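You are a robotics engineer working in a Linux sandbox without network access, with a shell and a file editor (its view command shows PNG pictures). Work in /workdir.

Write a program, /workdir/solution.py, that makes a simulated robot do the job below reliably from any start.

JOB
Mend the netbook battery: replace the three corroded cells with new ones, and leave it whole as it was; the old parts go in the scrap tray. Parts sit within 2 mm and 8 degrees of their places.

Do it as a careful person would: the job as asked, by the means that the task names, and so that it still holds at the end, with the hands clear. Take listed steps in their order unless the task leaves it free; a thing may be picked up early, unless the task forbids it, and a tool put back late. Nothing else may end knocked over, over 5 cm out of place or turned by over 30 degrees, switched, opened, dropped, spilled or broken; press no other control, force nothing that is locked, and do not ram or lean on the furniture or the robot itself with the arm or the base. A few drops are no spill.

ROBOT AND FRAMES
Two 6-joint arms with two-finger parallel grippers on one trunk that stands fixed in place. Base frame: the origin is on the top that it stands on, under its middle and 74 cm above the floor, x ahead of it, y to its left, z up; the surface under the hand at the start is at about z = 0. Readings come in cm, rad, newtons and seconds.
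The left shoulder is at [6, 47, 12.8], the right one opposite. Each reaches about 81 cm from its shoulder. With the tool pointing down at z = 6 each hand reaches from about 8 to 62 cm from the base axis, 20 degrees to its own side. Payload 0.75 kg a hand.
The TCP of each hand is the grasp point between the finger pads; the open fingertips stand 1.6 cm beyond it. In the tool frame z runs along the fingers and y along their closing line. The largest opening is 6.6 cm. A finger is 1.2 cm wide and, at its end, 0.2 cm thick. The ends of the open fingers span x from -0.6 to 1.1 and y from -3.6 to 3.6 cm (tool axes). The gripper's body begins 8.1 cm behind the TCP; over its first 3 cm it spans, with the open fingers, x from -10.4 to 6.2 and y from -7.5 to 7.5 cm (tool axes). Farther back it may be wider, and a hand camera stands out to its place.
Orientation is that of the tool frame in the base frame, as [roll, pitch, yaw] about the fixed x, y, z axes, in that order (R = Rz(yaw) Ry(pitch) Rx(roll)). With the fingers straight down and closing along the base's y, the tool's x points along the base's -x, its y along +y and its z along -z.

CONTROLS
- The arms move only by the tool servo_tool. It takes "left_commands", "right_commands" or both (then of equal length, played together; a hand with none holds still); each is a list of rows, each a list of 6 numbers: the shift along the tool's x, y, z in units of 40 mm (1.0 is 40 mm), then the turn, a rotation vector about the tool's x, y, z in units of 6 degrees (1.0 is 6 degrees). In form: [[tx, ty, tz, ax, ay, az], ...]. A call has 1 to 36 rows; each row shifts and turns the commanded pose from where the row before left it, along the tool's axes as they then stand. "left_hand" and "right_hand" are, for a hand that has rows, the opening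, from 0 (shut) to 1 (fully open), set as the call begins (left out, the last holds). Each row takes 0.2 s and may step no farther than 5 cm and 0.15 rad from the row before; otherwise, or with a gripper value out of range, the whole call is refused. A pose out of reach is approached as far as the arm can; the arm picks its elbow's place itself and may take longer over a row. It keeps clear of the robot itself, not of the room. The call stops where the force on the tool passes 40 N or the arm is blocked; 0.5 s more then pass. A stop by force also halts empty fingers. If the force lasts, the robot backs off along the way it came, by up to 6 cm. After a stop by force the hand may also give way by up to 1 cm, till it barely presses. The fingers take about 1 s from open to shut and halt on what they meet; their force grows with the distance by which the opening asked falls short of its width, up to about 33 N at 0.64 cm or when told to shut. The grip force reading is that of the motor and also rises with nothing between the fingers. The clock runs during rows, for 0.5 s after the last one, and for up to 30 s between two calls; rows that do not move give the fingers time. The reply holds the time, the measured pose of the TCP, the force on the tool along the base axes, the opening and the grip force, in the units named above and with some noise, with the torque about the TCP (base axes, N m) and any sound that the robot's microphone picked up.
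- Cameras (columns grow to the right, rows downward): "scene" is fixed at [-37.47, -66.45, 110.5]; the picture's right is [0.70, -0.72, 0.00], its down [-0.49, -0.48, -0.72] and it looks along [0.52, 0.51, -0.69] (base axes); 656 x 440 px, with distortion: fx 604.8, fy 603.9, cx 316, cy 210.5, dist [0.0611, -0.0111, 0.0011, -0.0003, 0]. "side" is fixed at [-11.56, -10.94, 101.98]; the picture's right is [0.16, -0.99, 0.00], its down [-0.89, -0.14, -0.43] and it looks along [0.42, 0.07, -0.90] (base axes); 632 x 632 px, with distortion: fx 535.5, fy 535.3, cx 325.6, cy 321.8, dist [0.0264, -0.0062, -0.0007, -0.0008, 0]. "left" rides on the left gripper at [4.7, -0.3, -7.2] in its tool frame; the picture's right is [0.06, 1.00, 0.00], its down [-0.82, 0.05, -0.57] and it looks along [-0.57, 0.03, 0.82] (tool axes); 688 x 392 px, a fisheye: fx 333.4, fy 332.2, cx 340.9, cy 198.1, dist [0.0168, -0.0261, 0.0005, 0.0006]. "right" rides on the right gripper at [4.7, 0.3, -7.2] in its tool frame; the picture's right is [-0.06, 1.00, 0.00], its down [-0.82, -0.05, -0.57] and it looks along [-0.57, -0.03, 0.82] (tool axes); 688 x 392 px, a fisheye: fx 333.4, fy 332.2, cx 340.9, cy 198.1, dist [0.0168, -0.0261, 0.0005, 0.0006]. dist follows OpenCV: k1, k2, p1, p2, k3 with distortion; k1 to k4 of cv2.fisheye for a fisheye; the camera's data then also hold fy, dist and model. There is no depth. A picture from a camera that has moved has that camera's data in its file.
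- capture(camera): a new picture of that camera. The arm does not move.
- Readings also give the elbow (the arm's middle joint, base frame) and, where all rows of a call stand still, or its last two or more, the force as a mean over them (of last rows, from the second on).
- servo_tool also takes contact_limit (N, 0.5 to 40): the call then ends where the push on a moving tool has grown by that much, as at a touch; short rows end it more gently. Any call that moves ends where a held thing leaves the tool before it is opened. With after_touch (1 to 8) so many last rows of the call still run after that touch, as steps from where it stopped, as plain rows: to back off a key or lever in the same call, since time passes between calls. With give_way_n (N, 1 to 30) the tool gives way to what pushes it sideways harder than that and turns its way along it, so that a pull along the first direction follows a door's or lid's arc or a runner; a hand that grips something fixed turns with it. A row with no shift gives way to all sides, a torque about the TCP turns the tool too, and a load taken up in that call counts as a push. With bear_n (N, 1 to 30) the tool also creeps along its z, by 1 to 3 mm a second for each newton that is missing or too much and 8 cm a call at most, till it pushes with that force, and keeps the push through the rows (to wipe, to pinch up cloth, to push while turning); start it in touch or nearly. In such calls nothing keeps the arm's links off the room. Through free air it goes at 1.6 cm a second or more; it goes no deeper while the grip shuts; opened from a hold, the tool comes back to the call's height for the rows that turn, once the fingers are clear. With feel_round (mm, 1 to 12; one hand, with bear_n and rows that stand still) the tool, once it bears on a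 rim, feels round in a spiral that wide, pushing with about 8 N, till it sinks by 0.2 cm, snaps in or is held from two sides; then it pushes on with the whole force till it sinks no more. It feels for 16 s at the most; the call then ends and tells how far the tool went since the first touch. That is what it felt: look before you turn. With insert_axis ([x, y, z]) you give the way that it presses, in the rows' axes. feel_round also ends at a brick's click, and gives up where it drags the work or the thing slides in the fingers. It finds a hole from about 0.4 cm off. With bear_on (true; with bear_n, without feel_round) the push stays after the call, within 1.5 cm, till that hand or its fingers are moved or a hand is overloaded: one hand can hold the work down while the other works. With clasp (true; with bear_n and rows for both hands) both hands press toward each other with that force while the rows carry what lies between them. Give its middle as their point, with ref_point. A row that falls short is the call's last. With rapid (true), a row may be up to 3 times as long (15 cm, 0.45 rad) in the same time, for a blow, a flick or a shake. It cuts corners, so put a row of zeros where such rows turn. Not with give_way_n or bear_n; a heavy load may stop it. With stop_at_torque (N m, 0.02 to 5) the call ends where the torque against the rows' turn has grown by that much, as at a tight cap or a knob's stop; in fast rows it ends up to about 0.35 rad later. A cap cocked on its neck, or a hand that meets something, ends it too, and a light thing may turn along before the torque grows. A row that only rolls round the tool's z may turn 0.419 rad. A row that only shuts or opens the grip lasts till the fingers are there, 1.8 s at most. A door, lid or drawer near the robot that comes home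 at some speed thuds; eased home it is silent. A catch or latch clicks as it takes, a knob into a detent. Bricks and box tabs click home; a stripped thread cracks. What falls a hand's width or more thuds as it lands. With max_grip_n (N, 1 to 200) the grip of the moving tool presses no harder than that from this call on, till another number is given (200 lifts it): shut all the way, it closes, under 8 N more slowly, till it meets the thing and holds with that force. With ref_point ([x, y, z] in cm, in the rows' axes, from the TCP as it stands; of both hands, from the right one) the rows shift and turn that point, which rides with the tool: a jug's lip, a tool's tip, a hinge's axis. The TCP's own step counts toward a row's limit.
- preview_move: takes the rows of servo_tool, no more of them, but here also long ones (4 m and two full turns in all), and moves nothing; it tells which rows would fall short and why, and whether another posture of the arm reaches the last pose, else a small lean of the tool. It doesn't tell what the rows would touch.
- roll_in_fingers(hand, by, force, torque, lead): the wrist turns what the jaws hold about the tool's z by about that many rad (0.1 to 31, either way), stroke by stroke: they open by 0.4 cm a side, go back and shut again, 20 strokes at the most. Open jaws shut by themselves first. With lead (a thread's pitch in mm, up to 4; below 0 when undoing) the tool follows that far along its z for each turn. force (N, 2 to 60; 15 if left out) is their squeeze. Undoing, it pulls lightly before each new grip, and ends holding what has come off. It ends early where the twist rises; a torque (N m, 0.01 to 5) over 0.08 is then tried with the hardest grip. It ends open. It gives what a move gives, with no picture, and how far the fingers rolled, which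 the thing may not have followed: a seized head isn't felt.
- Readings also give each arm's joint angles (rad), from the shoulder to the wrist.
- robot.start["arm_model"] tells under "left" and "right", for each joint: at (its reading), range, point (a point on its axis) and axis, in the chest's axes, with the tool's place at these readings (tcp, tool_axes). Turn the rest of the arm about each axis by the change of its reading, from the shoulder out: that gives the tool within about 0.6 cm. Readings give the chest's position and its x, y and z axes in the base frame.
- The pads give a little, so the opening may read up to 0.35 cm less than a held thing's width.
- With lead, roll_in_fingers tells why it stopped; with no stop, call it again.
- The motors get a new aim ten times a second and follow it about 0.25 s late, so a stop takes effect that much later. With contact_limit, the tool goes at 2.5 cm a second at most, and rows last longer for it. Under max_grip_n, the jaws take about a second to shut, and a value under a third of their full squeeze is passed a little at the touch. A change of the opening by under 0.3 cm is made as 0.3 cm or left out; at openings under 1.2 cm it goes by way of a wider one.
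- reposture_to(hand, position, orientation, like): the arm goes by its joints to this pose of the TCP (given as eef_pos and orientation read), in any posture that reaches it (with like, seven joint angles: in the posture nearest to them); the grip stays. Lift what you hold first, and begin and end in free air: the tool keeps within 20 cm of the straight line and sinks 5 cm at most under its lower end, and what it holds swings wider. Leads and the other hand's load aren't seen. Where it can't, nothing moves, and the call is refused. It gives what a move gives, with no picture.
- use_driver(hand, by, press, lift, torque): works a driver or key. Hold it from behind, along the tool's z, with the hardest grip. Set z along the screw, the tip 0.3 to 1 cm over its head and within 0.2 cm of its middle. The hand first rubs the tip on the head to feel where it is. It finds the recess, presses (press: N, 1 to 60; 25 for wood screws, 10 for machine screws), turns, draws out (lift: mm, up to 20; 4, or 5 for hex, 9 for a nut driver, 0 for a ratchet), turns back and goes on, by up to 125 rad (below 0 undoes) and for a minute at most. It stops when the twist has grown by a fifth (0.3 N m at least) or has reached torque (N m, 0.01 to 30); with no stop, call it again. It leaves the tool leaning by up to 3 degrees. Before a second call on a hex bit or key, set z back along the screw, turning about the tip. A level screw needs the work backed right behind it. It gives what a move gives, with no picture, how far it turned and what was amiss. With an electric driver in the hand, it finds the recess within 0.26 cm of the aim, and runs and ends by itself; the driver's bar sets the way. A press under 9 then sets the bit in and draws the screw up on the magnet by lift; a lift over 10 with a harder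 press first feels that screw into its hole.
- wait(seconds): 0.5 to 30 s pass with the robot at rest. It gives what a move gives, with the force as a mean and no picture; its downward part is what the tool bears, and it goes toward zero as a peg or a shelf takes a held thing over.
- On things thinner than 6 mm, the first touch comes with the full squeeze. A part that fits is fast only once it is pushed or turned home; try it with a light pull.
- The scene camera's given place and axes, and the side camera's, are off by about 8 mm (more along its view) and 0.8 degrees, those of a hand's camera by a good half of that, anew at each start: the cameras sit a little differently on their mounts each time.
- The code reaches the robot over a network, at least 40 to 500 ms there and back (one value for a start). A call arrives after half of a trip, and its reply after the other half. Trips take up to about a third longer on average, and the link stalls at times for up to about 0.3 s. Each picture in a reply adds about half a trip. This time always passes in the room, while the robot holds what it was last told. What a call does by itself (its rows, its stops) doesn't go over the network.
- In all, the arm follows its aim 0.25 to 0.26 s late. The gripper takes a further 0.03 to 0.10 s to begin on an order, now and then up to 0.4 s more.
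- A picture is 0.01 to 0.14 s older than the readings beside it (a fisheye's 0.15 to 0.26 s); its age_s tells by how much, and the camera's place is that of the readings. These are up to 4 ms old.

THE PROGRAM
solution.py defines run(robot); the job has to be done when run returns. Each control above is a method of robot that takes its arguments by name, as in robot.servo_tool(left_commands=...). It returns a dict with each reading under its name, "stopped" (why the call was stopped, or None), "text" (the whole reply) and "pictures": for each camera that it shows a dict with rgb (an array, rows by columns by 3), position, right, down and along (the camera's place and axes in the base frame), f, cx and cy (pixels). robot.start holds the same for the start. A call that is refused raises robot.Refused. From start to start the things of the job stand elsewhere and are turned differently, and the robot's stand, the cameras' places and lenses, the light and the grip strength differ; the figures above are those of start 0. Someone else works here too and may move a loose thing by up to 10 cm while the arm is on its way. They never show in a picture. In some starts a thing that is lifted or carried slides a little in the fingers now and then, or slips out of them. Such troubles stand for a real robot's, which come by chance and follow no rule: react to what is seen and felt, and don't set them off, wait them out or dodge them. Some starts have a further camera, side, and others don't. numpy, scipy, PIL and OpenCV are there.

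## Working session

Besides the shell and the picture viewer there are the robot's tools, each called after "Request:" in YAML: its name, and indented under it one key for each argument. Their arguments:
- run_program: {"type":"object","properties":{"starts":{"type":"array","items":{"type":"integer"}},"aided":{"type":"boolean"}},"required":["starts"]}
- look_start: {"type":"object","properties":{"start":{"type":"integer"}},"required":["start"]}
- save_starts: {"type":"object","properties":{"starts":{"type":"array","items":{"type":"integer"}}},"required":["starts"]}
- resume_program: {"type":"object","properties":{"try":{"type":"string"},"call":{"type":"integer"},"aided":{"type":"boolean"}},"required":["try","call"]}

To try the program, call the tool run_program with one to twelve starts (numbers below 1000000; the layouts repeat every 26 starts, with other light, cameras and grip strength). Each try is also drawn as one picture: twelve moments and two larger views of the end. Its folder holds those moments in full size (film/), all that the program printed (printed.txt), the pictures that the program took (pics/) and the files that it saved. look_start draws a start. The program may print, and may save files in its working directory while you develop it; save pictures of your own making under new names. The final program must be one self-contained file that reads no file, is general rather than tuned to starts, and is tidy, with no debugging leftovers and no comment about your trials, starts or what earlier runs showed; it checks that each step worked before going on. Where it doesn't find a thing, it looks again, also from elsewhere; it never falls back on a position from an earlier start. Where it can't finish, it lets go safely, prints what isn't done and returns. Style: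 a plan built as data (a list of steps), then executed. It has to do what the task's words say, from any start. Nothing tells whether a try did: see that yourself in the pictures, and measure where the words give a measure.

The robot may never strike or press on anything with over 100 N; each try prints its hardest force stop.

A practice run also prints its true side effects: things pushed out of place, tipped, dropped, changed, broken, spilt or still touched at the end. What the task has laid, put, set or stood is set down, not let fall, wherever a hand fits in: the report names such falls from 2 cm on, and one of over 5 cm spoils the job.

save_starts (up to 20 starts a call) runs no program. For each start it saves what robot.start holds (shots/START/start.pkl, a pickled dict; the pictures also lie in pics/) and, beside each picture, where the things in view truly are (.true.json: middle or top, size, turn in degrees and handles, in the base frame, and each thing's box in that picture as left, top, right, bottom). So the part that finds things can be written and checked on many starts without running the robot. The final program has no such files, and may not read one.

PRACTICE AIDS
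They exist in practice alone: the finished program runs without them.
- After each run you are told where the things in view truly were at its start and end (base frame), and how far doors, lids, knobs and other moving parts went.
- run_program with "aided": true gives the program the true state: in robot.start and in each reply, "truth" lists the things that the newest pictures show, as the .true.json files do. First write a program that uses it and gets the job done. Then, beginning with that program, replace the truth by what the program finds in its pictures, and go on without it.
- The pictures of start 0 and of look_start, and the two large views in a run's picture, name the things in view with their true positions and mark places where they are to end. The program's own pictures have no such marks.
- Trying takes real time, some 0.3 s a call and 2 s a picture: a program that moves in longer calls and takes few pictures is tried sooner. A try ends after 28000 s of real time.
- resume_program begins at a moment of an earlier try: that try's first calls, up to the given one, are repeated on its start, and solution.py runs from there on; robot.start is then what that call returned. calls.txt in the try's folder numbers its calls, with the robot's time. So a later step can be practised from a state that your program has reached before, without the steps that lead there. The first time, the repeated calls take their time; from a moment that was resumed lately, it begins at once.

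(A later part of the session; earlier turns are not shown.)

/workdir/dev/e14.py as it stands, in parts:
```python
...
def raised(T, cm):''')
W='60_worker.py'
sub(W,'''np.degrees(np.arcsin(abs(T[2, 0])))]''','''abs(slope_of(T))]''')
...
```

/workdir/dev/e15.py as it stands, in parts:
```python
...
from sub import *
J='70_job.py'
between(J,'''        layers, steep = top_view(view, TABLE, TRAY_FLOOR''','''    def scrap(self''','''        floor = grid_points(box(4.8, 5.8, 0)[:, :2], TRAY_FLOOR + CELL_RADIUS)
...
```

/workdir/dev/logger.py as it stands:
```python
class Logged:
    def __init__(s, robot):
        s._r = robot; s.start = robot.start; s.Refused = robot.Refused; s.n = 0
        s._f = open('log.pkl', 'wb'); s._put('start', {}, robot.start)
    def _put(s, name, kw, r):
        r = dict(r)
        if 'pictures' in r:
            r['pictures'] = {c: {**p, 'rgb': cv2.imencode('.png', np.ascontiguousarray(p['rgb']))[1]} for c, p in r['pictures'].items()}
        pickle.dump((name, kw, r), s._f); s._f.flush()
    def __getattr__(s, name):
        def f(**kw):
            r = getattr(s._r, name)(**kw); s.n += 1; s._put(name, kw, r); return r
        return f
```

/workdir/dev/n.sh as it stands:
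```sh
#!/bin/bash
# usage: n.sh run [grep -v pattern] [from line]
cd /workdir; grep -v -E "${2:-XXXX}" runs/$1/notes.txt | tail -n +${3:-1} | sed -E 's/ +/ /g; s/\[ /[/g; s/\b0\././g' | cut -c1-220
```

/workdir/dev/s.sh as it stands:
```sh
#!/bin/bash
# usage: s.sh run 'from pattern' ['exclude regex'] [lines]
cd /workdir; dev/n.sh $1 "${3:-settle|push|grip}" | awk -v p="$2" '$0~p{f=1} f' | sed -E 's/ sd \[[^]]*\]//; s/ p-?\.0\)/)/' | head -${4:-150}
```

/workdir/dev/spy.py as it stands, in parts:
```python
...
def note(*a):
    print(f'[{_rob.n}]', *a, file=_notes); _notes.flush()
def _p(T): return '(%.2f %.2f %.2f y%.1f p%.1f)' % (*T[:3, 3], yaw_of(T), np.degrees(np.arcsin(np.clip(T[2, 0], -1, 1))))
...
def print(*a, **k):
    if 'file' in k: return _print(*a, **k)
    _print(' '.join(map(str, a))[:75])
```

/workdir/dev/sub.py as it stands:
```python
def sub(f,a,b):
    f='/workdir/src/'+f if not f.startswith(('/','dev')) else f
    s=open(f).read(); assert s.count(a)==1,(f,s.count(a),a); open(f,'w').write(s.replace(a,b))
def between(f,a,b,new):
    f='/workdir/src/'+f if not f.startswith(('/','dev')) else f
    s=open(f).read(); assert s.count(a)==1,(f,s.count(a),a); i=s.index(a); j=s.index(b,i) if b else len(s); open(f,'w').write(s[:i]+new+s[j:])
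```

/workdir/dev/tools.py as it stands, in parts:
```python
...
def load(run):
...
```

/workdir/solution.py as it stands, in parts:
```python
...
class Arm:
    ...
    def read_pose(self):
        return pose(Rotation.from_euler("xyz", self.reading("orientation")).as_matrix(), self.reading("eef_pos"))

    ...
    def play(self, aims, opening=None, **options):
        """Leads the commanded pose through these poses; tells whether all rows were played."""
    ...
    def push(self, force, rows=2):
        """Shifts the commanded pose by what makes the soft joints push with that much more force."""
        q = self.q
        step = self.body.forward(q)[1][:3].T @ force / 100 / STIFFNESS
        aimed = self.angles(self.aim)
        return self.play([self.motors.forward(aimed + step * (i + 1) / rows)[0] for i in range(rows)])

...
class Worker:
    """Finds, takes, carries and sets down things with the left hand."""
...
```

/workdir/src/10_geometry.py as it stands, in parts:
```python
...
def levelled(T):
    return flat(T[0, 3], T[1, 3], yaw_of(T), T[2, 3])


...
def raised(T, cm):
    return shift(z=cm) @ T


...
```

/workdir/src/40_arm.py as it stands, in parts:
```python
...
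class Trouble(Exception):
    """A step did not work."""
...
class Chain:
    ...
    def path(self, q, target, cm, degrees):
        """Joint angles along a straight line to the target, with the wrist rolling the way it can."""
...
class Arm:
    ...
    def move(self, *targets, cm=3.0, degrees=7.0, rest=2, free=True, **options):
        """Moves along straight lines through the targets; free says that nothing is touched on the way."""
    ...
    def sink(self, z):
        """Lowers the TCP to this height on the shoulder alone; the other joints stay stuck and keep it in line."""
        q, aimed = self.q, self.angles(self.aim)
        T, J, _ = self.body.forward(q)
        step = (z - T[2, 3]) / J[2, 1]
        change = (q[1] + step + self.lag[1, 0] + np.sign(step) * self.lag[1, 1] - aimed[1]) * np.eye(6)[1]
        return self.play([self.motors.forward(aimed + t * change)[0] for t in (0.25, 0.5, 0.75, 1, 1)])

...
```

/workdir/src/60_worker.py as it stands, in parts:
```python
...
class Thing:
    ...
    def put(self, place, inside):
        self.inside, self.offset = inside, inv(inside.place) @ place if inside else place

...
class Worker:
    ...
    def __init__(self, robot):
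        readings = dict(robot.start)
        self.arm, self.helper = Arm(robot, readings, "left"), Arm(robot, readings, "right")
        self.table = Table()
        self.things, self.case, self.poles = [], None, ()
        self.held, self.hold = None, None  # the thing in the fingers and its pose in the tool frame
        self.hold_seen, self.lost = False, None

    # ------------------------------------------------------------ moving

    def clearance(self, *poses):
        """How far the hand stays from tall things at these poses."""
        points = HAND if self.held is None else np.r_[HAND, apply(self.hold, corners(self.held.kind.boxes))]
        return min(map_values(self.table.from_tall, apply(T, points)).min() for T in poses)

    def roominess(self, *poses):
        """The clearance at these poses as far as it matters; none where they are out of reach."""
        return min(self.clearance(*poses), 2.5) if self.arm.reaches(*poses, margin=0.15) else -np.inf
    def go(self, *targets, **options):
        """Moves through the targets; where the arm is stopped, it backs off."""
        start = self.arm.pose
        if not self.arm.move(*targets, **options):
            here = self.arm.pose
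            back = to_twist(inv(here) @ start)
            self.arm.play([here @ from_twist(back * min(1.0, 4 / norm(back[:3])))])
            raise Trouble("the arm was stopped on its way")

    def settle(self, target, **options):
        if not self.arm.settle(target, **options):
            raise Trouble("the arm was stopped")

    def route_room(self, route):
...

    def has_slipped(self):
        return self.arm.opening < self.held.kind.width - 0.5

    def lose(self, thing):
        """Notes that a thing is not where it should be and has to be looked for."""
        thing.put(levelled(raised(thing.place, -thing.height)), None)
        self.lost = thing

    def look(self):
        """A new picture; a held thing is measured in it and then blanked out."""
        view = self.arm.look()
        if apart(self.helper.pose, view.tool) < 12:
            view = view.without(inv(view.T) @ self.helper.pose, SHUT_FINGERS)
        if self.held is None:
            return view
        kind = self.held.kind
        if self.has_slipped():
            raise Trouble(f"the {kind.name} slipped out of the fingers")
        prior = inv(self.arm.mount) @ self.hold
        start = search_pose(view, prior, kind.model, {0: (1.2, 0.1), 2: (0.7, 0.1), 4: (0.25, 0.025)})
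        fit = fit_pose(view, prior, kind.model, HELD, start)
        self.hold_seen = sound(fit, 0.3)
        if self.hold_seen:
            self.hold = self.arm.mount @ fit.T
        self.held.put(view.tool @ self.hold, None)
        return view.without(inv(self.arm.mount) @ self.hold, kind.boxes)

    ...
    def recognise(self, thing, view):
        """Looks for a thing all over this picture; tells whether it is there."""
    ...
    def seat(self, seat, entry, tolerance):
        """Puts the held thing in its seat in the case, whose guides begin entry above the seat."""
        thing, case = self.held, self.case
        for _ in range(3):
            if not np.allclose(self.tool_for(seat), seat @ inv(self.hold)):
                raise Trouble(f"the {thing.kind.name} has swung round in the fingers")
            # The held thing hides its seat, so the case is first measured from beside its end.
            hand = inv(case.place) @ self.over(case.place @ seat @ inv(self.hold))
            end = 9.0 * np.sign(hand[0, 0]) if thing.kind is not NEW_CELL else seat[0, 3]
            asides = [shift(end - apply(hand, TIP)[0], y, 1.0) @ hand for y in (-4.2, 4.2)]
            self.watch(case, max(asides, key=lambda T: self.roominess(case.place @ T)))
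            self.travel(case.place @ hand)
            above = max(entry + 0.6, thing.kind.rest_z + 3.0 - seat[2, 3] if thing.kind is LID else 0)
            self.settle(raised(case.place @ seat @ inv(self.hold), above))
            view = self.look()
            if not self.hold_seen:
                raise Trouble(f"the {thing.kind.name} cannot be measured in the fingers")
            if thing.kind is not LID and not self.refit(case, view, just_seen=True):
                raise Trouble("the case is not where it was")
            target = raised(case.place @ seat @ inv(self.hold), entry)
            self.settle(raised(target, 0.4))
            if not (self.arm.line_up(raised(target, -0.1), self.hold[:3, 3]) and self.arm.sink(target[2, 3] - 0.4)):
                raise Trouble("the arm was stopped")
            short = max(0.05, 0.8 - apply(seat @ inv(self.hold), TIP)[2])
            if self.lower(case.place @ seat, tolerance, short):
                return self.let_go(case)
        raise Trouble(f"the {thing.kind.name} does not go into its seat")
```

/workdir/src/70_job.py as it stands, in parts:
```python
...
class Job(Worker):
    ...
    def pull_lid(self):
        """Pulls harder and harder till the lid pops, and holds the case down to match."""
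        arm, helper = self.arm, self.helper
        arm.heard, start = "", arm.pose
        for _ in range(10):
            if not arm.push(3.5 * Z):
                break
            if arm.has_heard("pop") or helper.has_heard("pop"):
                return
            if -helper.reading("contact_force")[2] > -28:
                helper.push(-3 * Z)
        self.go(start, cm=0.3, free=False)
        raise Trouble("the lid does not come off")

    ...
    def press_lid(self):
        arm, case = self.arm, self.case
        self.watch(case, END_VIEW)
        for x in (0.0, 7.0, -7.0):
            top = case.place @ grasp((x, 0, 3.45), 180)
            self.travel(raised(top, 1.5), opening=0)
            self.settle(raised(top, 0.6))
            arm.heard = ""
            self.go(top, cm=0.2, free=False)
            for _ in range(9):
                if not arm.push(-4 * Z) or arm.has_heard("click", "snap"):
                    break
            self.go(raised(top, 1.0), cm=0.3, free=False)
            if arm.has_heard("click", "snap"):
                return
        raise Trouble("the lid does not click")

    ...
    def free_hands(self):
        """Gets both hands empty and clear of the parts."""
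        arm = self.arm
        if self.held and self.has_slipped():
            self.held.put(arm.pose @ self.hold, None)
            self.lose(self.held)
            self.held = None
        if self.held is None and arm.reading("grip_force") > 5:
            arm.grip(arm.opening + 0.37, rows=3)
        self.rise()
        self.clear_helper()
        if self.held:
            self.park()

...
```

```bash
cd /workdir; cat > dev/sum.sh <<'E'
#!/bin/bash
# usage: sum.sh 029  -> anomalies in each run
cd /workdir; for d in runs/$1_*; do r=${d#runs/}; echo "== $r unseen: $(grep unseen $d/notes.txt | awk '{printf "%s ",$3}')"; dev/n.sh $r | grep -E "TROUBLE|STOP|FAIL|recognise.*True|lower False" | sed -E "s/ sd \[[^]]*\]//; s/ p-?0?\.0\)/)/; s/ d \[.*//" | cut -c1-${2:-150}; done
E
chmod +x dev/sum.sh; dev/sum.sh 029
```

```text
== 029_start124 unseen: 0.02 -0.01 -0.23 -0.18 
[25] recognise new cell True (43.38 29.01 .88 y112.1)
[111] refit scrap tray FAIL (40.77 -9.68 -.00 y51.8) sh 1.00 iv .36 n 58
== 029_start125 unseen: -0.08 -0.09 -0.12 -0.11 
== 029_start126 unseen: -0.07 -0.08 -0.10 -0.14 
[105] refit scrap tray FAIL (24.00 -7.81 .01 y65.9) sh 1.00 iv .29 n 47
== 029_start127 unseen: -0.01 -0.05 0.25 0.26 
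== 029_start128 unseen: 0.05 0.01 0.05 0.03 
== 029_start129 unseen: -0.06 -0.07 -0.21 -0.15 
[152] refit scrap tray FAIL (35.17 -11.10 -.05 y50.5) sh 1.00 iv .12 n 20
== 029_start133 unseen: 0.00 -0.08 -0.07 -0.18 -0.19 
[103] STOP left stopped in row 5 (left hand): the held thing left the tool; the commanded pose is now the measured one []
[104] TROUBLE the arm was stopped on its way ['scrap:1538', 'take:1256', 'rise:1101', 'go:1061']
[110] recognise corroded cell True (35.40 16.09 1.98 y-89.6 p-8.2)
[175] refit scrap tray FAIL (27.89 -4.06 -.11 y71.0) sh .98 iv .31 n 49
```

```bash
cd /workdir; python3 - <<'E'
import sys; sys.path.insert(0,'/workdir/dev')
from tools import load
L=load('/workdir/runs/029_start133')
for i in range(101,108):
    n,k,r=L[i]
    if n!='capture': print(i,len(k.get('left_commands',[])),k.get('left_hand'),r['clock'],r['left_eef_pos'],r['left_opening'],r['left_grip_force'],r['left_contact_force'],r['stopped'],[l for l in r['text'].splitlines() if 'heard' in l])
E
dev/n.sh 029_start133 | sed -n '/^\[104\]/,/^\[127\]/p' | sed -E 's/ sd \[[^]]*\]//' | cut -c1-130; dev/n.sh 029_start124 | head -8 | cut -c1-250
```

```text
101 3 None 155.0 [35.97, 16.26, 2.67] 2.05 0.1 [-6.3, 5.6, 4.3] None []
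102 1 0.0 156.1 [36.04, 16.15, 2.7] 1.67 33.2 [-4.8, 3.3, 2.2] None []
103 7 None 158.1 [35.85, 16.15, 5.97] 0.0 26.1 [1.5, -0.6, 1.0] stopped in row 5 (left hand): the held thing left the tool; the commanded pose is now the measured one []
104 1 None 159.0 [35.77, 16.56, 3.95] 0.0 25.5 [-1.2, 1.1, 24.0] None []
105 3 0.05606060606060606 160.5 [35.69, 16.41, 3.9] 0.38 0.0 [0.4, -0.5, 19.7] None []
106 7 None 162.5 [35.45, 16.45, 7.77] 0.41 0.1 [0.2, -0.8, -7.9] None []
107 11 1.0 165.4 [27.26, -4.25, 19.85] 6.56 0.1 [-7.7, 17.3, -6.6] None []
[104] TROUBLE the arm was stopped on its way ['scrap:1538', 'take:1256', 'rise:1101', 'go:1061']
[104] RECOVER
[105] grip (.37,) .38
[108] refit scrap tray OK (27.87 -4.07 -.17 y71.1 p0.0) sh 1.00 iv .99 n 158 d [-.11 -.01 -.17 .01 -.01 .04]
[108] unseen .00
[110] recognise corroded cell True (35.40 16.09 1.98 y-89.6 p-8.2)
[110] STEP put corroded cell 1 in the scrap tray t 168
[112] refit corroded cell OK (35.43 16.13 1.82 y-89.5 p-2.8) sh .94 iv 1.00 n 98 d [-.02 .03 -.16 -. -5.4 .17]
[114] settle l z 3.23 [.04 -.04 -.12 -.06]
[115] refit corroded cell OK (35.44 16.17 1.74 y-89.5 p-2.8) sh .94 iv 1.00 n 99 d [-.03 . -.08 . -.01 -.05]
[117] settle l z 2.94 [-.04 -.01 .01 -.35]
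[119] grip (2.05,) 2.05
[121] grip (0,) 1.67
[123] hold corroded cell w 1.67 sh .83 iv .78 n 73 d [.09 -.03 -.37 . -5.42 .34]
[125] hold corroded cell w 1.67 sh .78 iv .78 n 65 d [-.01 -. -.12 . 3.48 -.12]
[125] refit scrap tray OK (27.93 -4.00 -.15 y70.9 p0.0) sh 1.00 iv .34 n 54 d [.08 -.03 -.15 .1 -.03 -.24]
[129] settle l z 3.40 [-.02 .1 -.18 -.28]
[131] hold corroded cell w 1.67 sh .91 iv .77 n 76 d [.04 .01 -.07 -. -3.25 -.07]
[131] lower True (24.63 -2.86 1.15 y-109.1 p0.0) [.04 .01 .09 3.2 ]
[132] grip (2.35,) 2.38
[135] refit scrap tray OK (27.87 -4.07 -.14 y71.0 p0.0) sh 1.00 iv .98 n 157 d [-.08 .04 -.14 .01 -.01 .19]
[135] unseen -.08
[135] STEP put corroded cell 2 in the scrap tray t 210
[137] refit case OK (35.38 22.93 .04 y-89.2 p0.0) sh 1.00 iv .89 n 168 d [.2 .38 .04 -.01 -.06 -.29]
[139] refit case OK (35.37 22.85 .11 y-89.2 p0.0) sh .95 iv .66 n 114 d [.08 -.01 .11 -.01 .02 .02]
[140] settle l z 2.69 [-.09 .06 .09 -.1 ]
[141] refit case OK (35.39 22.85 .11 y-89.2 p0.0) sh .98 iv .36 n 63 d [. .02 -. -. -.03 -.02]
[143] settle l z 2.49 [-.03 -.07 .03 -.12]
[145] grip (2.05,) 2.05
[147] grip (0,) 1.67
[149] hold corroded cell w 1.67 sh .90 iv .75 n 73 d [-.07 .02 -.01 . -4.8 -.61]
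[151] hold corroded cell w 1.67 sh 1.00 iv .76 n 79 d [-. -.05 -.12 . 2.51 .81]
[151] refit scrap tray OK (27.90 -4.03 -.14 y71.0 p0.0) sh 1.00 iv .34 n 54 d [.04 -.02 -.14 -.1 -.08 -.01]
[153] settle l z 3.13 [-.07 -.1 -.19 -.23]
[155] hold corroded cell w 1.67 sh .95 iv .75 n 76 d [-. .03 .07 -. -.94 -.55]
[155] lower True (31.21 -5.17 1.16 y-109.0 p0.0) [.09 .04 .21 .62]
[156] grip (2.35,) 2.38
[159] refit scrap tray OK (27.89 -4.06 -.11 y71.0 p0.0) sh 1.00 iv 1.00 n 160 d [-.03 . -.11 .01 -.01 .01]
[159] unseen -.07
[159] STEP put corroded cell 3 in the scrap tray t 243
[161] refit case OK (35.42 22.92 .06 y-89.2 p0.0) sh 1.00 iv .89 n 168 d [-.07 .04 .06 -.01 -.08 .02]
[163] refit case OK (35.46 22.89 .12 y-89.1 p0.0) sh 1.00 iv .48 n 86 d [.03 .04 .12 .01 .03 .08]
[165] settle l z 2.70 [-. .01 -.04 .03]
[166] refit case OK (35.44 22.86 .13 y-89.2 p0.0) sh .95 iv .33 n 58 d [.03 -.02 .01 -. -.08 -.06]
[167] settle l z 2.51 [-.01 -.01 .07 .13]
[169] grip (2.05,) 2.11
[171] grip (0,) 1.67
[173] hold corroded cell w 1.67 sh .92 iv .75 n 74 d [-.09 -.04 . -. -3.59 .39]
[175] hold corroded cell w 1.67 sh 1.00 iv .78 n 81 d [.01 .03 -.09 . .5 -.26]
[175] refit scrap tray FAIL (27.89 -4.06 -.11 y71.0 p0.0) sh .98 iv .31 n 49 d [-. . -.22 -.02 -.11 .04]
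[175] refit scrap tray OK (27.88 -4.06 -.22 y71.1 p0.0) sh .98 iv .31 n 49 d [-. . -.11 -.01 -.11 .04]
[179] settle l z 2.92 [.03 -.15 .34 -.17]
[181] hold corroded cell w 1.67 sh .91 iv .76 n 72 d [-.01 -. .02 . .71 .18]
[181] lower True (28.35 -4.22 1.08 y-108.9 p0.0) [.12 .08 .28 .85]
[182] grip (2.35,) 2.38
[185] refit scrap tray OK (27.89 -4.07 -.11 y71.0 p0.0) sh 1.00 iv 1.00 n 160 d [-.01 -.01 -.11 . -.01 -.04]
[185] unseen -.18
[185] STEP read the pole marks t 279
[187] refit case OK (35.38 22.90 .11 y-89.1 p0.0) sh 1.00 iv .68 n 122 d [-.04 -.07 .11 .01 -.03 .12]
[189] refit case OK (35.38 22.82 .12 y-89.1 p0.0) sh 1.00 iv .66 n 116 d [.09 .01 .12 -.01 .03 .01]
[191] refit case OK (35.37 22.86 .12 y-89.1 p0.0) sh 1.00 iv .47 n 84 d [-.04 -.01 .12 . .06 . ]
[191] STEP lay new cell 1 in, red end to plus t 286
[193] refit case OK (35.35 22.89 .04 y-89.1 p0.0) sh 1.00 iv .89 n 264 d [-.04 -.02 .04 -.01 .03 . ]
[195] refit new cell OK (40.88 18.71 .79 y72.8 p0.0) sh 1.00 iv 1.00 n 104 d [-.03 .03 -.11 . -.07 .33]
[198] settle l z 2.19 [.04 .04 . -.04]
[199] refit new cell OK (40.86 18.72 .80 y72.8 p0.0) sh 1.00 iv 1.00 n 104 d [-. .01 .01 . -.03 -.01]
[201] settle l z 2.00 [.01 .06 .04 .07]
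[203] grip (0,) 1.67
[205] hold new cell w 1.67 sh .89 iv .76 n 75 d [-.06 -.01 .17 -. -1.33 .17]
[207] hold new cell w 1.67 sh .89 iv .76 n 75 d [.01 . .01 -. -.03 -.14]
[207] refit case OK (35.39 22.92 .04 y-89.1 p0.0) sh 1.00 iv .39 n 116 d [-.03 .03 .04 -. .05 -.01]
[209] settle l z 3.83 [. .11 -.08 .16]
[210] hold new cell w 1.67 sh .89 iv .76 n 75 d [.01 -.01 .03 -. -.22 -. ]
[210] refit case OK (35.38 22.92 .09 y-89.1 p0.0) sh .98 iv .51 n 145 d [. -.01 .04 .01 -.01 .03]
[211] settle l z 3.65 [-.07 .09 -.09 .19]
[211] lineup [-.07 .1 -.59 -.25 .41 .19]
[212] sink dz -.04 [.13 -.12 .35 -1.1 -.4 -.01] [-1. -.9 3.9]
[214] hold new cell w 1.67 sh .81 iv .77 n 73 d [-.03 .01 -.06 -. .77 -.14]
[214] lower True (35.49 16.02 1.27 y-89.1 p0.0) [.11 .06 .13 1.24]
[215] grip (2.05,) 2.08
[218] refit case OK (35.32 22.98 .10 y-89.3 p0.0) sh 1.00 iv .76 n 182 d [-.06 -.06 .1 -.01 -.01 -.24]
[218] seated [.04 .05 -.17 2.27] sh 1.00 iv 1.00 n 104
[218] STEP lay new cell 2 in, red end to plus t 329
[220] refit case OK (35.31 22.98 .05 y-89.3 p0.0) sh .99 iv .87 n 206 d [-. -.01 .05 -. -.05 -.01]
[222] refit new cell OK (45.88 29.90 .88 y-37.0 p0.0) sh 1.00 iv 1.00 n 104 d [-.02 -.07 -.02 . -.02 -.24]
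[225] settle l z 2.28 [-.05 .03 -.04 -.12]
[226] refit new cell OK (45.88 29.94 .92 y-37.0 p0.0) sh 1.00 iv 1.00 n 104 d [-.02 .03 .04 . -.01 -.03]
[227] settle l z 2.12 [-.05 .1 .02 -.06]
[229] grip (0,) 1.67
[231] hold new cell w 1.67 sh 1.00 iv .74 n 77 d [-.04 -.01 -.01 -. -2.39 .09]
[233] hold new cell w 1.67 sh 1.00 iv .75 n 78 d [-. .01 .01 -. -.28 -.16]
[233] refit case OK (35.34 22.95 .03 y-89.4 p0.0) sh .98 iv .22 n 65 d [.02 .03 .03 . -. -.04]
[235] settle l z 3.78 [-.07 -.05 .07 -.22]
[236] hold new cell w 1.67 sh 1.00 iv .75 n 78 d [-. -. .02 -. -.04 -.06]
[236] refit case OK (35.33 22.96 .08 y-89.2 p0.0) sh 1.00 iv .35 n 89 d [-. -.01 .04 -.01 -.06 .1 ]
[237] settle l z 3.61 [-. -.1 .04 .06]
[241] lineup [-.1 .04 -.5 -.24 .66 -.03]
[242] sink dz .01 [-.04 -.03 .3 -.92 -.05 -.09] [-5.3 4.5 .9]
[244] hold new cell w 1.67 sh .94 iv .74 n 75 d [-. -. -.01 -. .06 .2 ]
[244] lower True (35.33 22.96 1.26 y-89.2 p0.0) [.02 .06 .33 .67]
[245] grip (2.05,) 2.08
[248] refit case OK (35.42 22.88 .11 y-89.5 p0.0) sh 1.00 iv .72 n 154 d [.08 .09 .11 .01 -.06 -.23]
[248] seated [.06 .03 -.21 1.26] sh 1.00 iv 1.00 n 104
[248] STEP lay new cell 3 in, red end to plus t 368
[250] refit case OK (35.38 22.92 .05 y-89.5 p0.0) sh 1.00 iv .90 n 190 d [-.04 -.04 .05 -.01 -.01 -.05]
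[252] refit new cell OK (44.89 40.33 .85 y-107.8 p0.0) sh 1.00 iv 1.00 n 104 d [.04 -.01 -.05 -. -.02 .65]
[254] settle l z 2.26 [-.01 .11 -.1 -.03]
[255] refit new cell OK (44.93 40.32 .91 y-107.8 p0.0) sh 1.00 iv .92 n 96 d [. .04 .06 -. -.02 .09]
[256] settle l z 2.12 [.09 -.02 .05 .05]
[258] grip (0,) 1.67
[260] hold new cell w 1.67 sh 1.00 iv .76 n 79 d [. -. .04 -. -1.81 .44]
[262] hold new cell w 1.67 sh 1.00 iv .77 n 80 d [-. -. .01 -. -.35 -.01]
[262] refit case OK (35.41 22.87 .07 y-89.5 p0.0) sh 1.00 iv .26 n 67 d [.05 .03 .07 . .04 .06]
[264] settle l z 3.94 [.02 .09 -.02 -.13]
[265] hold new cell w 1.67 sh 1.00 iv .76 n 79 d [. -.01 .01 -. -.26 -.05]
[265] refit case OK (35.42 22.85 .08 y-89.5 p0.0) sh 1.00 iv .18 n 43 d [.02 .01 .01 -. -.06 -.02]
[266] settle l z 3.74 [.07 .05 -.09 .06]
[267] lineup [-.07 .04 -.42 -.33 .4 -.2 ]
[268] sink dz -.09 [.13 -.04 .4 -.8 -.84 -.19] [-1.8 1. 1.5]
[270] hold new cell w 1.67 sh 1.00 iv .75 n 78 d [-.01 . -.01 . .69 -.04]
[270] lower True (35.35 29.75 1.26 y-89.5 p0.0) [.07 .06 .06 1.1 ]
[271] grip (2.05,) 2.08
[274] refit case OK (35.40 22.69 .10 y-89.4 p0.0) sh 1.00 iv .45 n 81 d [.15 -.02 .1 -. .04 .07]
[274] seated [.07 .07 -.15 1.41] sh 1.00 iv 1.00 n 104
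[274] STEP put the board back t 403
[276] refit case OK (35.38 22.74 .05 y-89.5 p0.0) sh .98 iv .89 n 165 d [-.04 -.02 .05 -.02 -.07 -.03]
[278] refit board OK (22.10 23.03 .06 y-89.3 p0.0) sh .98 iv .80 n 169 d [-.01 -.02 .06 .02 .13 -.05]
[281] settle l z 1.49 [.02 -.13 .07 .06]
[282] refit board OK (22.12 23.05 .05 y-89.3 p0.0) sh 1.00 iv .79 n 168 d [-.02 .03 -.01 .03 .16 . ]
[283] settle l z 1.28 [-.07 -.03 -.04 .18]
[285] grip (0,) 1.27
[287] hold board w 1.27 sh 1.00 iv .59 n 126 d [.03 -.01 -. .01 .07 -.06]
[289] hold board w 1.27 sh 1.00 iv .59 n 126 d [. -. .01 .03 .03 .01]
[289] refit case OK (35.40 22.76 .00 y-89.5 p0.0) sh .97 iv .23 n 44 d [-.02 .03 . .01 .01 -.02]
[291] settle l z 3.90 [.02 -. -.08 .15]
[292] hold board w 1.27 sh .98 iv .60 n 126 d [.01 -. .02 -.03 .02 -.01]
[292] refit case OK (35.39 22.75 .03 y-89.4 p0.0) sh .96 iv .33 n 57 d [.01 -.01 .02 -. -.09 .06]
[293] settle l z 3.71 [-.03 .08 -.01 -.05]
[303] lineup [.04 .06 -.12 .21 .22 -.13]
[304] sink dz .13 [-.18 .01 .17 -.17 .6 -.02] [-.6 .6 3.6]
[306] hold board w 1.27 sh .81 iv .60 n 114 d [-.01 -. -.01 -.1 .4 -. ]
[306] lower True (35.39 22.75 2.13 y-89.4 p0.0) [.03 .11 .05 .64]
[307] grip (1.96,) 1.97
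[310] refit case OK (35.53 22.70 .09 y-89.4 p0.0) sh 1.00 iv .65 n 112 d [.05 .14 .09 -.02 .03 -.02]
[310] seated [.09 .04 .05 .11] sh .77 iv .86 n 152
[310] STEP put the lid on t 449
[312] refit case OK (35.53 22.76 .03 y-89.4 p0.0) sh .98 iv .84 n 167 d [-.05 -. .03 -. -.02 -.01]
[314] refit lid OK (27.96 23.93 .01 y-88.9 p0.0) sh 1.00 iv .83 n 227 d [.03 -.03 .01 .02 .14 -.03]
[315] settle l z 2.96 [.04 .07 -.09 .15]
[316] refit lid OK (27.97 23.96 .00 y-89.0 p0.0) sh 1.00 iv .84 n 229 d [-.03 .01 -.01 .01 .23 -. ]
[317] settle l z 2.75 [.04 -.01 -.09 -.13]
[319] grip (0,) 3.48
[321] hold lid w 3.48 sh 1.00 iv .68 n 187 d [.02 -.02 -.03 -.02 .33 .27]
[323] hold lid w 3.48 sh .84 iv .68 n 163 d [. . . .02 -. -.02]
[323] refit case OK (35.52 22.79 .04 y-89.4 p0.0) sh .93 iv .26 n 49 d [-.03 -. .04 .01 .03 -. ]
[327] settle l z 3.78 [-.04 .05 .01 -.04]
[328] hold lid w 3.48 sh 1.00 iv .68 n 187 d [-. -.01 -. -.09 .01 .01]
[330] settle l z 2.98 [.02 .01 .11 . ]
[338] lineup [-.06 .06 -.18 -.38 .3 -.1 ]
[339] sink dz -.22 [.01 -.01 .48 -.97 -.26 -.07] [-7.8 6.8 .5]
[341] hold lid w 3.48 sh 1.00 iv .68 n 187 d [. -. . -.04 -.05 -.03]
[341] lower True (35.52 22.79 .94 y-89.4 p0.0) [.06 .1 .1 .41]
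[342] grip (4.15,) 4.19
[343] STEP press the lid till it clicks t 492
[345] refit battery OK (35.61 22.76 .06 y-89.6 p0.0) sh 1.00 iv .94 n 307 d [.03 .08 .06 -.05 .19 -.1 ]
[347] settle l z 4.11 [-.01 -.02 -.06 -.15]
[349] push l -4.0 tip [35.57 22.77 3.56] [-.9 .3 7.1] True
[350] push l -4.0 tip [35.56 22.77 3.54] [-2.3 1.4 11.5] True
[351] push l -4.0 tip [35.55 22.77 3.52] [-1.3 1.2 17.7] True
[352] push l -4.0 tip [35.57 22.75 3.5 ] [-.8 .3 20.4] True
[353] push l -4.0 tip [35.56 22.74 3.49] [-.9 1.7 24.8] True
[354] push l -4.0 tip [35.56 22.76 3.4 ] [-.3 . 26. ] heard: snap True
[355] STEP look the work over t 507
[357] refit battery OK (35.56 22.80 -.02 y-89.5 p0.0) sh 1.00 iv .94 n 306 d [-.04 -.05 -.02 .05 .16 .03]
[359] refit scrap tray OK (27.88 -4.06 -.14 y71.1 p0.0) sh 1.00 iv .97 n 156 d [.01 .01 -.14 -.01 -. .03]
[359] unseen -.19
[359] STEP take the hands away t 512
[0] STEP look over the table t 0
[15] camera left [.52 .75 .76 .58 .75 .98 .98] [.3 -.01 .26 -.08 .55 .25]
[23] calibrate left 9 (35.74 18.57 .00 y-89.2 p0.0) chi .56
[25] recognise new cell True (43.38 29.01 .88 y112.1 p0.0)
[25] STEP take the lid off t 43
[27] refit battery OK (35.74 18.58 -.05 y-89.1 p0.0) sh 1.00 iv .91 n 309 sd [.02 .02 .03] d [-.01 -. -.05 -.04 .06 .01]
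[37] camera right [.95 .5 .5 .84] [.16 .16 -.78 .24 .34 .42]
[37] calibrate right 4 (35.59 18.29 -.05 y-89.3 p0.0) chi .86
```

```bash
cd /workdir; cat > dev/e16.py <<'E'
import sys; sys.path.insert(0,'/workdir/dev')
from sub import *
W='60_worker.py'
sub(W,'''        if not self.arm.move(*targets, **options):
            here''','''        if not self.arm.move(*targets, **options):
            self.check_hold()
            here''')
sub(W,'''        if not self.arm.settle(target, **options):
''','''        if not self.arm.settle(target, **options):
            self.check_hold()
''')
sub(W,'''    def has_slipped(self):
        return self.arm.opening < self.held.kind.width - 0.5

    def lose(self, thing):
        """Notes that a thing is not where it should be and has to be looked for."""
        thing.put(levelled(raised(thing.place, -thing.height)), None)
        self.lost = thing

''','')
sub(W,'''        if self.has_slipped():
            raise Trouble(f"the {kind.name} slipped out of the fingers")
''','''        self.check_hold()
''')
sub(W,'''    # ------------------------------------------------------------ moving
''','''    def lose(self, thing):
        """Notes that a thing is not where it should be and has to be looked for."""
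        thing.put(levelled(raised(thing.place, -thing.height)), None)
        self.lost = thing

    def check_hold(self):
        thing = self.held
        if thing and self.arm.opening < thing.kind.width - 0.5:
            thing.put(self.arm.pose @ self.hold, None)
            self.lose(thing)
            self.held = None
            raise Trouble(f"the {thing.kind.name} slipped out of the fingers")

    # ------------------------------------------------------------ moving
''')
sub(W,'''self.arm.sink(target[2, 3] - 0.4)):
''','''self.arm.sink(target[2, 3] - 0.4)):
                self.check_hold()
''')
sub('70_job.py','''        if self.held and self.has_slipped():
            self.held.put(arm.pose @ self.hold, None)
            self.lose(self.held)
            self.held = None
''','''        self.check_hold()
''')
E
python3 dev/e16.py; cat > dev/t27.py <<'E'
import re,glob
for f in sorted(glob.glob('/workdir/runs/02[5-9]*/notes.txt')+glob.glob('/workdir/runs/0[3-9]*/notes.txt')):
    t=open(f).read().splitlines()
    pull=[l for l in t if 'push l 3.5' in l]; press=[l for l in t if 'push l -4.0' in l]
    F=lambda L: max([abs(float(re.findall(r'\[([^\]]*)\]',l)[2].split()[2])) for l in L] or [0])
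    if press: print(f.split('/')[-2][4:].replace('start',''),len(pull),'%.0f'%F(pull),len(press),'%.0f'%F(press),end=' | ')
E
python3 dev/t27.py
```

```text
108 7 18 6 27 | 110 6 14 5 19 | 105 7 14 6 31 | 109 7 20 7 31 | 111 5 12 5 22 | 112 6 10 6 26 | 106 5 9 3 15 | 113 5 7 4 19 | 115 6 16 4 25 | 116 6 11 5 21 | 117 4 5 4 20 | 114 5 10 4 20 | 118 5 8 2 14 | 119 5 9 6 27 | 120 7 17 6 23 | 121 6 16 6 25 | 122 7 20 7 28 | 124 5 7 3 13 | 125 6 11 3 16 | 126 6 15 5 20 | 127 5 11 3 16 | 128 5 9 3 18 | 129 5 10 4 16 | 133 8 17 6 26 | 
```

```bash
cd /workdir; cat > dev/e17.py <<'E'
import sys; sys.path.insert(0,'/workdir/dev')
from sub import *
J='70_job.py'
sub(J,'for _ in range(9):','for _ in range(11):')
sub(J,'''        for _ in range(10):
            if not arm.push(3.5''','''        for _ in range(12):
            if not arm.push(3.5''')
E
python3 dev/e17.py; cat > dev/fault.py <<'E'
_F = {'n': 0, 'k': None, 'rng': None}
_go = Worker.go
def _faulty_go(s, *a, **k):
    _go(s, *a, **k)
    if s.held and _F['k'] is not None:
        _F['n'] += 1
        if _F['n'] == _F['k']:
            _F['k'] = None
            note('DROP', s.held.kind.name, _p(s.arm.pose @ s.hold))
            s.arm.play([s.arm.aim] * 3, s.held.kind.width + 1.2); s.arm.play([s.arm.aim] * 3, 0)
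            s.check_hold()
Worker.go = _faulty_go
_attempt2 = attempt
def attempt(job, title, action, *a):
    if _F['rng'] is None: _F['rng'] = np.random.default_rng(int(abs(job.arm.read_pose[0, 3]) * 100) + SEED)
    _F['n'], _F['k'] = 0, int(_F['rng'].choice([1, 1, 2, 2, 3, 9]))
    return _attempt2(job, title, action, *a)
E
cat dev/mk.sh; (cat src/*.py dev/logger.py dev/spy.py; echo "SEED=0"; cat dev/fault.py) > solution.py; sed -i 's/"TROUBLE|STOP/"DROP|TROUBLE|STOP/' dev/sum.sh
```

```text
#!/bin/bash
cd /workdir; cat src/*.py dev/logger.py dev/spy.py "$@" > solution.py; python3 -m py_compile solution.py
```

Request:
run_program:
  starts: [105,110,116,119]
  aided: true

```text
start 105: the program ran to its end; ended at 726 s after 422 calls; force stops 0; side effects: none; picture: runs/030_start105/film.png
truly, at the start (base frame, cm): green cell middle [25.7, 35.4, 0.9], turned -139.0 degrees; green cell middle [27.4, 20.0, 0.9], turned 59.0 degrees; green cell middle [11.5, 28.5, 0.9], turned 61.0 degrees; battery lid middle [20.6, 18.0, 2.2], turned -90.0 degrees; scrap tray top [23.5, -10.0, 0.4], turned -59.0 degrees; cell rest middle [25.4, 43.0, 0.7], turned -82.0 degrees; battery case middle [20.6, 18.0, 1.4], turned -90.0 degrees; battery leaflet middle [49.1, 15.0, 13.3], turned -95.0 degrees; scrap tray middle [23.5, -10.0, 1.2], turned -59.0 degrees
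truly, at the end (base frame, cm): green cell middle [20.5, 25.0, 1.2], turned -90.0 degrees; green cell middle [20.7, 11.2, 1.2], turned -89.0 degrees; green cell middle [20.6, 18.1, 1.2], turned -89.0 degrees; battery lid middle [20.6, 18.1, 2.2], turned -89.0 degrees; corroded cell middle [22.8, -9.9, 1.3], turned 122.0 degrees; corroded cell middle [25.8, -8.4, 1.3], turned -57.0 degrees; corroded cell middle [20.3, -12.1, 1.3], turned -59.0 degrees; scrap tray top [23.5, -10.0, 0.4], turned -59.0 degrees; cell rest middle [25.4, 43.0, 0.7], turned -82.0 degrees; battery case middle [20.6, 18.1, 1.4], turned -89.0 degrees; battery leaflet middle [49.1, 15.0, 13.3], turned -95.0 degrees; scrap tray middle [23.5, -10.0, 1.2], turned -59.0 degrees
lift the board out: the board slipped out of the fingers
put corroded cell 2 in the scrap tray: the corroded cell slipped out of the
lay new cell 1 in, red end to plus: the new cell slipped out of the fingers
lay new cell 2 in, red end to plus: the new cell slipped out of the fingers
lay new cell 3 in, red end to plus: the new cell slipped out of the fingers
put the lid on: the lid slipped out of the fingers
The battery is mended.

start 110: the program ran to its end; ended at 668 s after 440 calls; force stops 0; side effects: none; picture: runs/030_start110/film.png
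truly, at the start (base frame, cm): green cell middle [38.3, 28.7, 0.9], turned 94.0 degrees; green cell middle [19.1, 25.5, 0.9], turned -96.0 degrees; green cell middle [9.6, 32.4, 0.9], turned -112.0 degrees; battery lid middle [30.6, 18.0, 2.2], turned -90.0 degrees; scrap tray top [19.0, 3.5, 0.4], turned -96.0 degrees; cell rest middle [32.6, 41.5, 0.7], turned -90.0 degrees; battery case middle [30.6, 18.0, 1.4], turned -90.0 degrees
truly, at the end (base frame, cm): green cell middle [30.6, 18.0, 1.2], turned -89.0 degrees; green cell middle [30.7, 11.0, 1.1], turned -89.0 degrees; green cell middle [30.3, 24.9, 1.2], turned -89.0 degrees; battery lid middle [30.5, 18.0, 2.2], turned -89.0 degrees; corroded cell middle [18.4, 3.7, 1.3], turned 84.0 degrees; corroded cell middle [22.0, 3.8, 1.3], turned 84.0 degrees; corroded cell middle [15.4, 4.1, 1.3], turned 83.0 degrees; scrap tray top [19.0, 3.5, 0.4], turned -96.0 degrees; battery case middle [30.5, 18.0, 1.4], turned -89.0 degrees; cell rest middle [32.6, 41.5, 0.7], turned -90.0 degrees; scrap tray middle [19.0, 3.5, 1.2], turned -96.0 degrees; battery leaflet middle [53.1, 6.0, 13.3], turned -85.0 degrees
take the lid off: the lid slipped out of the fingers
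lift the board out: the board slipped out of the fingers
put corroded cell 1 in the scrap tray: the corroded cell slipped out of the
put corroded cell 2 in the scrap tray: the corroded cell slipped out of the
put corroded cell 3 in the scrap tray: the corroded cell slipped out of the
lay new cell 3 in, red end to plus: the new cell slipped out of the fingers
put the board back: the board slipped out of the fingers
put the lid on: the lid slipped out of the fingers
The battery is mended.

start 116: the program ran to its end; ended at 606 s after 456 calls; force stops 0; side effects: pack case was pushed out of place; picture: runs/030_start116/film.png
truly, at the start (base frame, cm): green cell middle [44.4, 34.6, 0.9], turned -117.0 degrees; green cell middle [43.5, 15.3, 0.9], turned 133.0 degrees; green cell middle [39.5, 49.8, 0.9], turned -175.0 degrees; battery lid middle [30.6, 18.0, 2.2], turned -90.0 degrees; scrap tray top [32.2, -8.3, 0.4], turned -115.0 degrees; scrap tray middle [32.2, -8.3, 1.2], turned -115.0 degrees; cell rest middle [32.6, 41.5, 0.7], turned -90.0 degrees; battery case middle [30.6, 18.0, 1.4], turned -90.0 degrees; battery leaflet middle [60.0, 11.1, 13.3], turned -95.0 degrees
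truly, at the end (base frame, cm): green cell middle [24.8, 17.8, 1.2], turned -91.0 degrees; green cell middle [24.6, 11.0, 1.2], turned -91.0 degrees; green cell middle [25.0, 24.7, 1.2], turned -91.0 degrees; battery lid middle [24.8, 17.8, 2.2], turned -91.0 degrees; corroded cell middle [32.0, -8.2, 1.3], turned -115.0 degrees; corroded cell middle [34.8, -10.9, 1.3], turned -116.0 degrees; corroded cell middle [29.0, -7.3, 1.3], turned -115.0 degrees; scrap tray top [32.2, -8.3, 0.4], turned -115.0 degrees; battery case middle [24.8, 17.8, 1.4], turned -91.0 degrees; cell rest middle [32.6, 41.5, 0.7], turned -90.0 degrees; scrap tray middle [32.2, -8.3, 1.2], turned -115.0 degrees; battery leaflet middle [60.0, 11.1, 13.3], turned -95.0 degrees
lift the board out: the board slipped out of the fingers
put corroded cell 1 in the scrap tray: the corroded cell slipped out of the
put corroded cell 2 in the scrap tray: the corroded cell slipped out of the
lay new cell 1 in, red end to plus: the new cell slipped out of the fingers
lay new cell 2 in, red end to plus: the new cell slipped out of the fingers
put the board back: the board slipped out of the fingers
put the lid on: the lid slipped out of the fingers
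The battery is mended.

start 119: the program ran to its end; ended at 661 s after 464 calls; force stops 0; side effects: none; picture: runs/030_start119/film.png
truly, at the start (base frame, cm): green cell middle [18.5, 8.5, 0.9], turned -12.0 degrees; green cell middle [26.7, 33.0, 0.9], turned -10.0 degrees; green cell middle [18.5, 32.3, 0.9], turned -161.0 degrees; battery lid middle [30.6, 18.0, 2.2], turned -90.0 degrees; scrap tray top [19.2, -1.9, 0.4], turned -84.0 degrees; cell rest middle [31.6, 41.3, 0.7], turned -112.0 degrees; battery leaflet middle [56.2, 27.8, 13.3], turned -95.0 degrees; battery case middle [30.6, 18.0, 1.4], turned -90.0 degrees
truly, at the end (base frame, cm): protection board middle [30.2, 17.5, 2.6], turned -89.0 degrees; green cell middle [30.3, 10.6, 1.2], turned -89.0 degrees; green cell middle [30.2, 17.5, 1.2], turned -89.0 degrees; green cell middle [30.1, 24.5, 1.2], turned -89.0 degrees; battery lid middle [26.5, 11.2, 2.1], turned -84.0 degrees; corroded cell middle [18.5, -1.7, 1.3], turned 96.0 degrees; corroded cell middle [22.1, -1.4, 1.3], turned -84.0 degrees; corroded cell middle [15.6, -2.3, 1.3], turned 95.0 degrees; scrap tray top [19.2, -1.9, 0.4], turned -84.0 degrees; cell rest middle [31.6, 41.3, 0.7], turned -112.0 degrees; battery case middle [30.3, 17.5, 1.4], turned -89.0 degrees; battery leaflet middle [56.2, 27.8, 13.3], turned -95.0 degrees; scrap tray middle [19.2, -1.9, 1.2], turned -84.0 degrees
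lift the board out: the board slipped out of the fingers
put corroded cell 1 in the scrap tray: the corroded cell slipped out of the
put corroded cell 2 in the scrap tray: the corroded cell slipped out of the
put corroded cell 3 in the scrap tray: the corroded cell slipped out of the
lay new cell 2 in, red end to plus: the new cell slipped out of the fingers
put the lid on: the lid slipped out of the fingers
put the lid on: the lid cannot be measured
put the lid on: the lid cannot be measured
put the lid on: the lid cannot be measured
Not done: put the lid on; press the lid till it clicks; look the work over;
```

```bash
cd /workdir; cat > dev/mv.py <<'E'
"""mv.py RUN NAME : calls at which a thing truly moved"""
import sys; sys.path.insert(0,'/workdir/dev')
from tools import load
import numpy as np
L=load('/workdir/runs/'+sys.argv[1]); prev=None; pi=0
for i,(n,k,r) in enumerate(L):
    for t in r.get('truth') or []:
        if t['name']==sys.argv[2] and 'centre' in t:
            c=np.r_[t['centre'],t['yaw']/10]
            if prev is None or np.abs(c-prev).max()>float(sys.argv[3] if len(sys.argv)>3 else 0.3): print(pi,'->',i,t['centre'],t['yaw'],t['tilt']); prev=c
            pi=i
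E
python3 dev/mv.py 030_start116 'battery case'; dev/sum.sh 030 110 | grep -A30 start116 | grep -v "recognise\|slipped" | head -24; dev/s.sh 030_start119 'DROP lid' 'settle|push|grip' 16 | cut -c1-140; python3 dev/mv.py 030_start119 'battery lid' | tail -2
```

```text
0 -> 0 [30.6, 18.0, 1.4] -90.0 0
60 -> 61 [30.5, 17.7, 1.4] -90.0 0
64 -> 65 [24.7, 17.7, 1.4] -92.0 0
67 -> 68 [24.7, 17.3, 1.4] -92.0 0
131 -> 132 [24.6, 17.6, 1.4] -91.0 0
== 030_start116 unseen: -1.05 -0.07 -0.05 -0.02 -0.09 
[58] DROP lid (30.70 18.16 3.79 y-90.0 p-.8)
[70] lower False (24.00 18.00 .00 y-89.9) [.8 .49 1.84 .19]
[80] refit case FAIL (30.93 18.12 -.00 y-89.7) sh .00 iv .89 n 0
[92] DROP board (24.96 17.45 4.00 y-90.7 p-.7)
[134] DROP corroded cell (29.59 -6.66 5.02 y-115.4 p-.4)
[153] DROP corroded cell (24.96 17.68 4.74 y-91.1 p-.4)
[210] lower False (32.58 -8.06 1.28 y-114.7) [.12 .17 .63 .21]
[212] refit scrap tray FAIL (32.58 -8.06 -.02 y65.3) sh .96 iv .31 n 48
[239] DROP new cell (43.83 15.67 4.79 y133.4 p0.5)
[283] DROP new cell (20.89 18.10 5.62 y-90.6 p-1.1)
[360] DROP board (20.54 8.68 4.92 y-91.1 p-.6)
[410] DROP lid (20.52 12.02 4.86 y-91.1 p-.7)
== 030_start119 unseen: -0.97 -0.99 -1.08 
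[66] DROP lid (38.02 8.94 .85 y-92.6 p-.5)
[85] DROP board (30.31 16.99 3.87 y-90.4 p-1.0)
[66] DROP lid (38.02 8.94 .85 y-92.6 p-.5)
[70] hold lid w 3.52 sh .97 iv .38 n 102 d [.04 .23 -.67 -.65 -.43 -1.28]
[70] lower True (38.00 9.00 .00 y-91.8 p0.0) [.25 .29 -.07 .44]
[73] refit lid OK (38.40 8.72 -.05 y-93.7 p0.0) sh 1.00 iv .65 n 178 d [.04 .12 -.05 -.02 -.07 -.34]
[73] STEP lift the board out t 122
[75] refit case OK (30.46 16.90 .01 y-90.5 p0.0) sh .99 iv .88 n 166 d [.19 -.08 .01 -. -.07 .41]
[77] refit case OK (30.50 16.87 .04 y-90.5 p0.0) sh .96 iv .59 n 102 d [.04 .04 .04 -.02 .02 -.02]
[81] refit case OK (30.49 16.86 .04 y-90.6 p0.0) sh 1.00 iv .47 n 83 d [. -.01 . -.01 -.08 -.03]
[85] DROP board (30.31 16.99 3.87 y-90.4 p-1.0)
[87] TROUBLE the board slipped out of the fingers ['lift_board_out:1497', 'take:1262', 'rise:1116', '_faulty_go:1826', 'check_hold:1054']
[87] RECOVER
[91] recognise board True (30.28 16.87 2.37 y-90.6 p0.3)
[91] STEP lift the board out t 143
[93] refit case OK (30.34 16.97 .01 y-90.7 p0.0) sh .98 iv .88 n 164 d [-.11 -.16 .01 -.02 -.1 -.11]
[95] refit board OK (30.32 16.93 2.20 y-90.7 p-.2) sh .93 iv .75 n 151 d [-.06 .04 -.17 -.29 .48 -.1 ]
[97] refit board OK (30.34 16.94 2.19 y-90.7 p-.1) sh .92 iv .78 n 157 d [-.01 .02 -.01 -.02 -.02 .03]
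346 -> 347 [26.3, 11.7, 6.5] -89.0 1
347 -> 348 [26.5, 11.2, 2.1] -84.0 43
```

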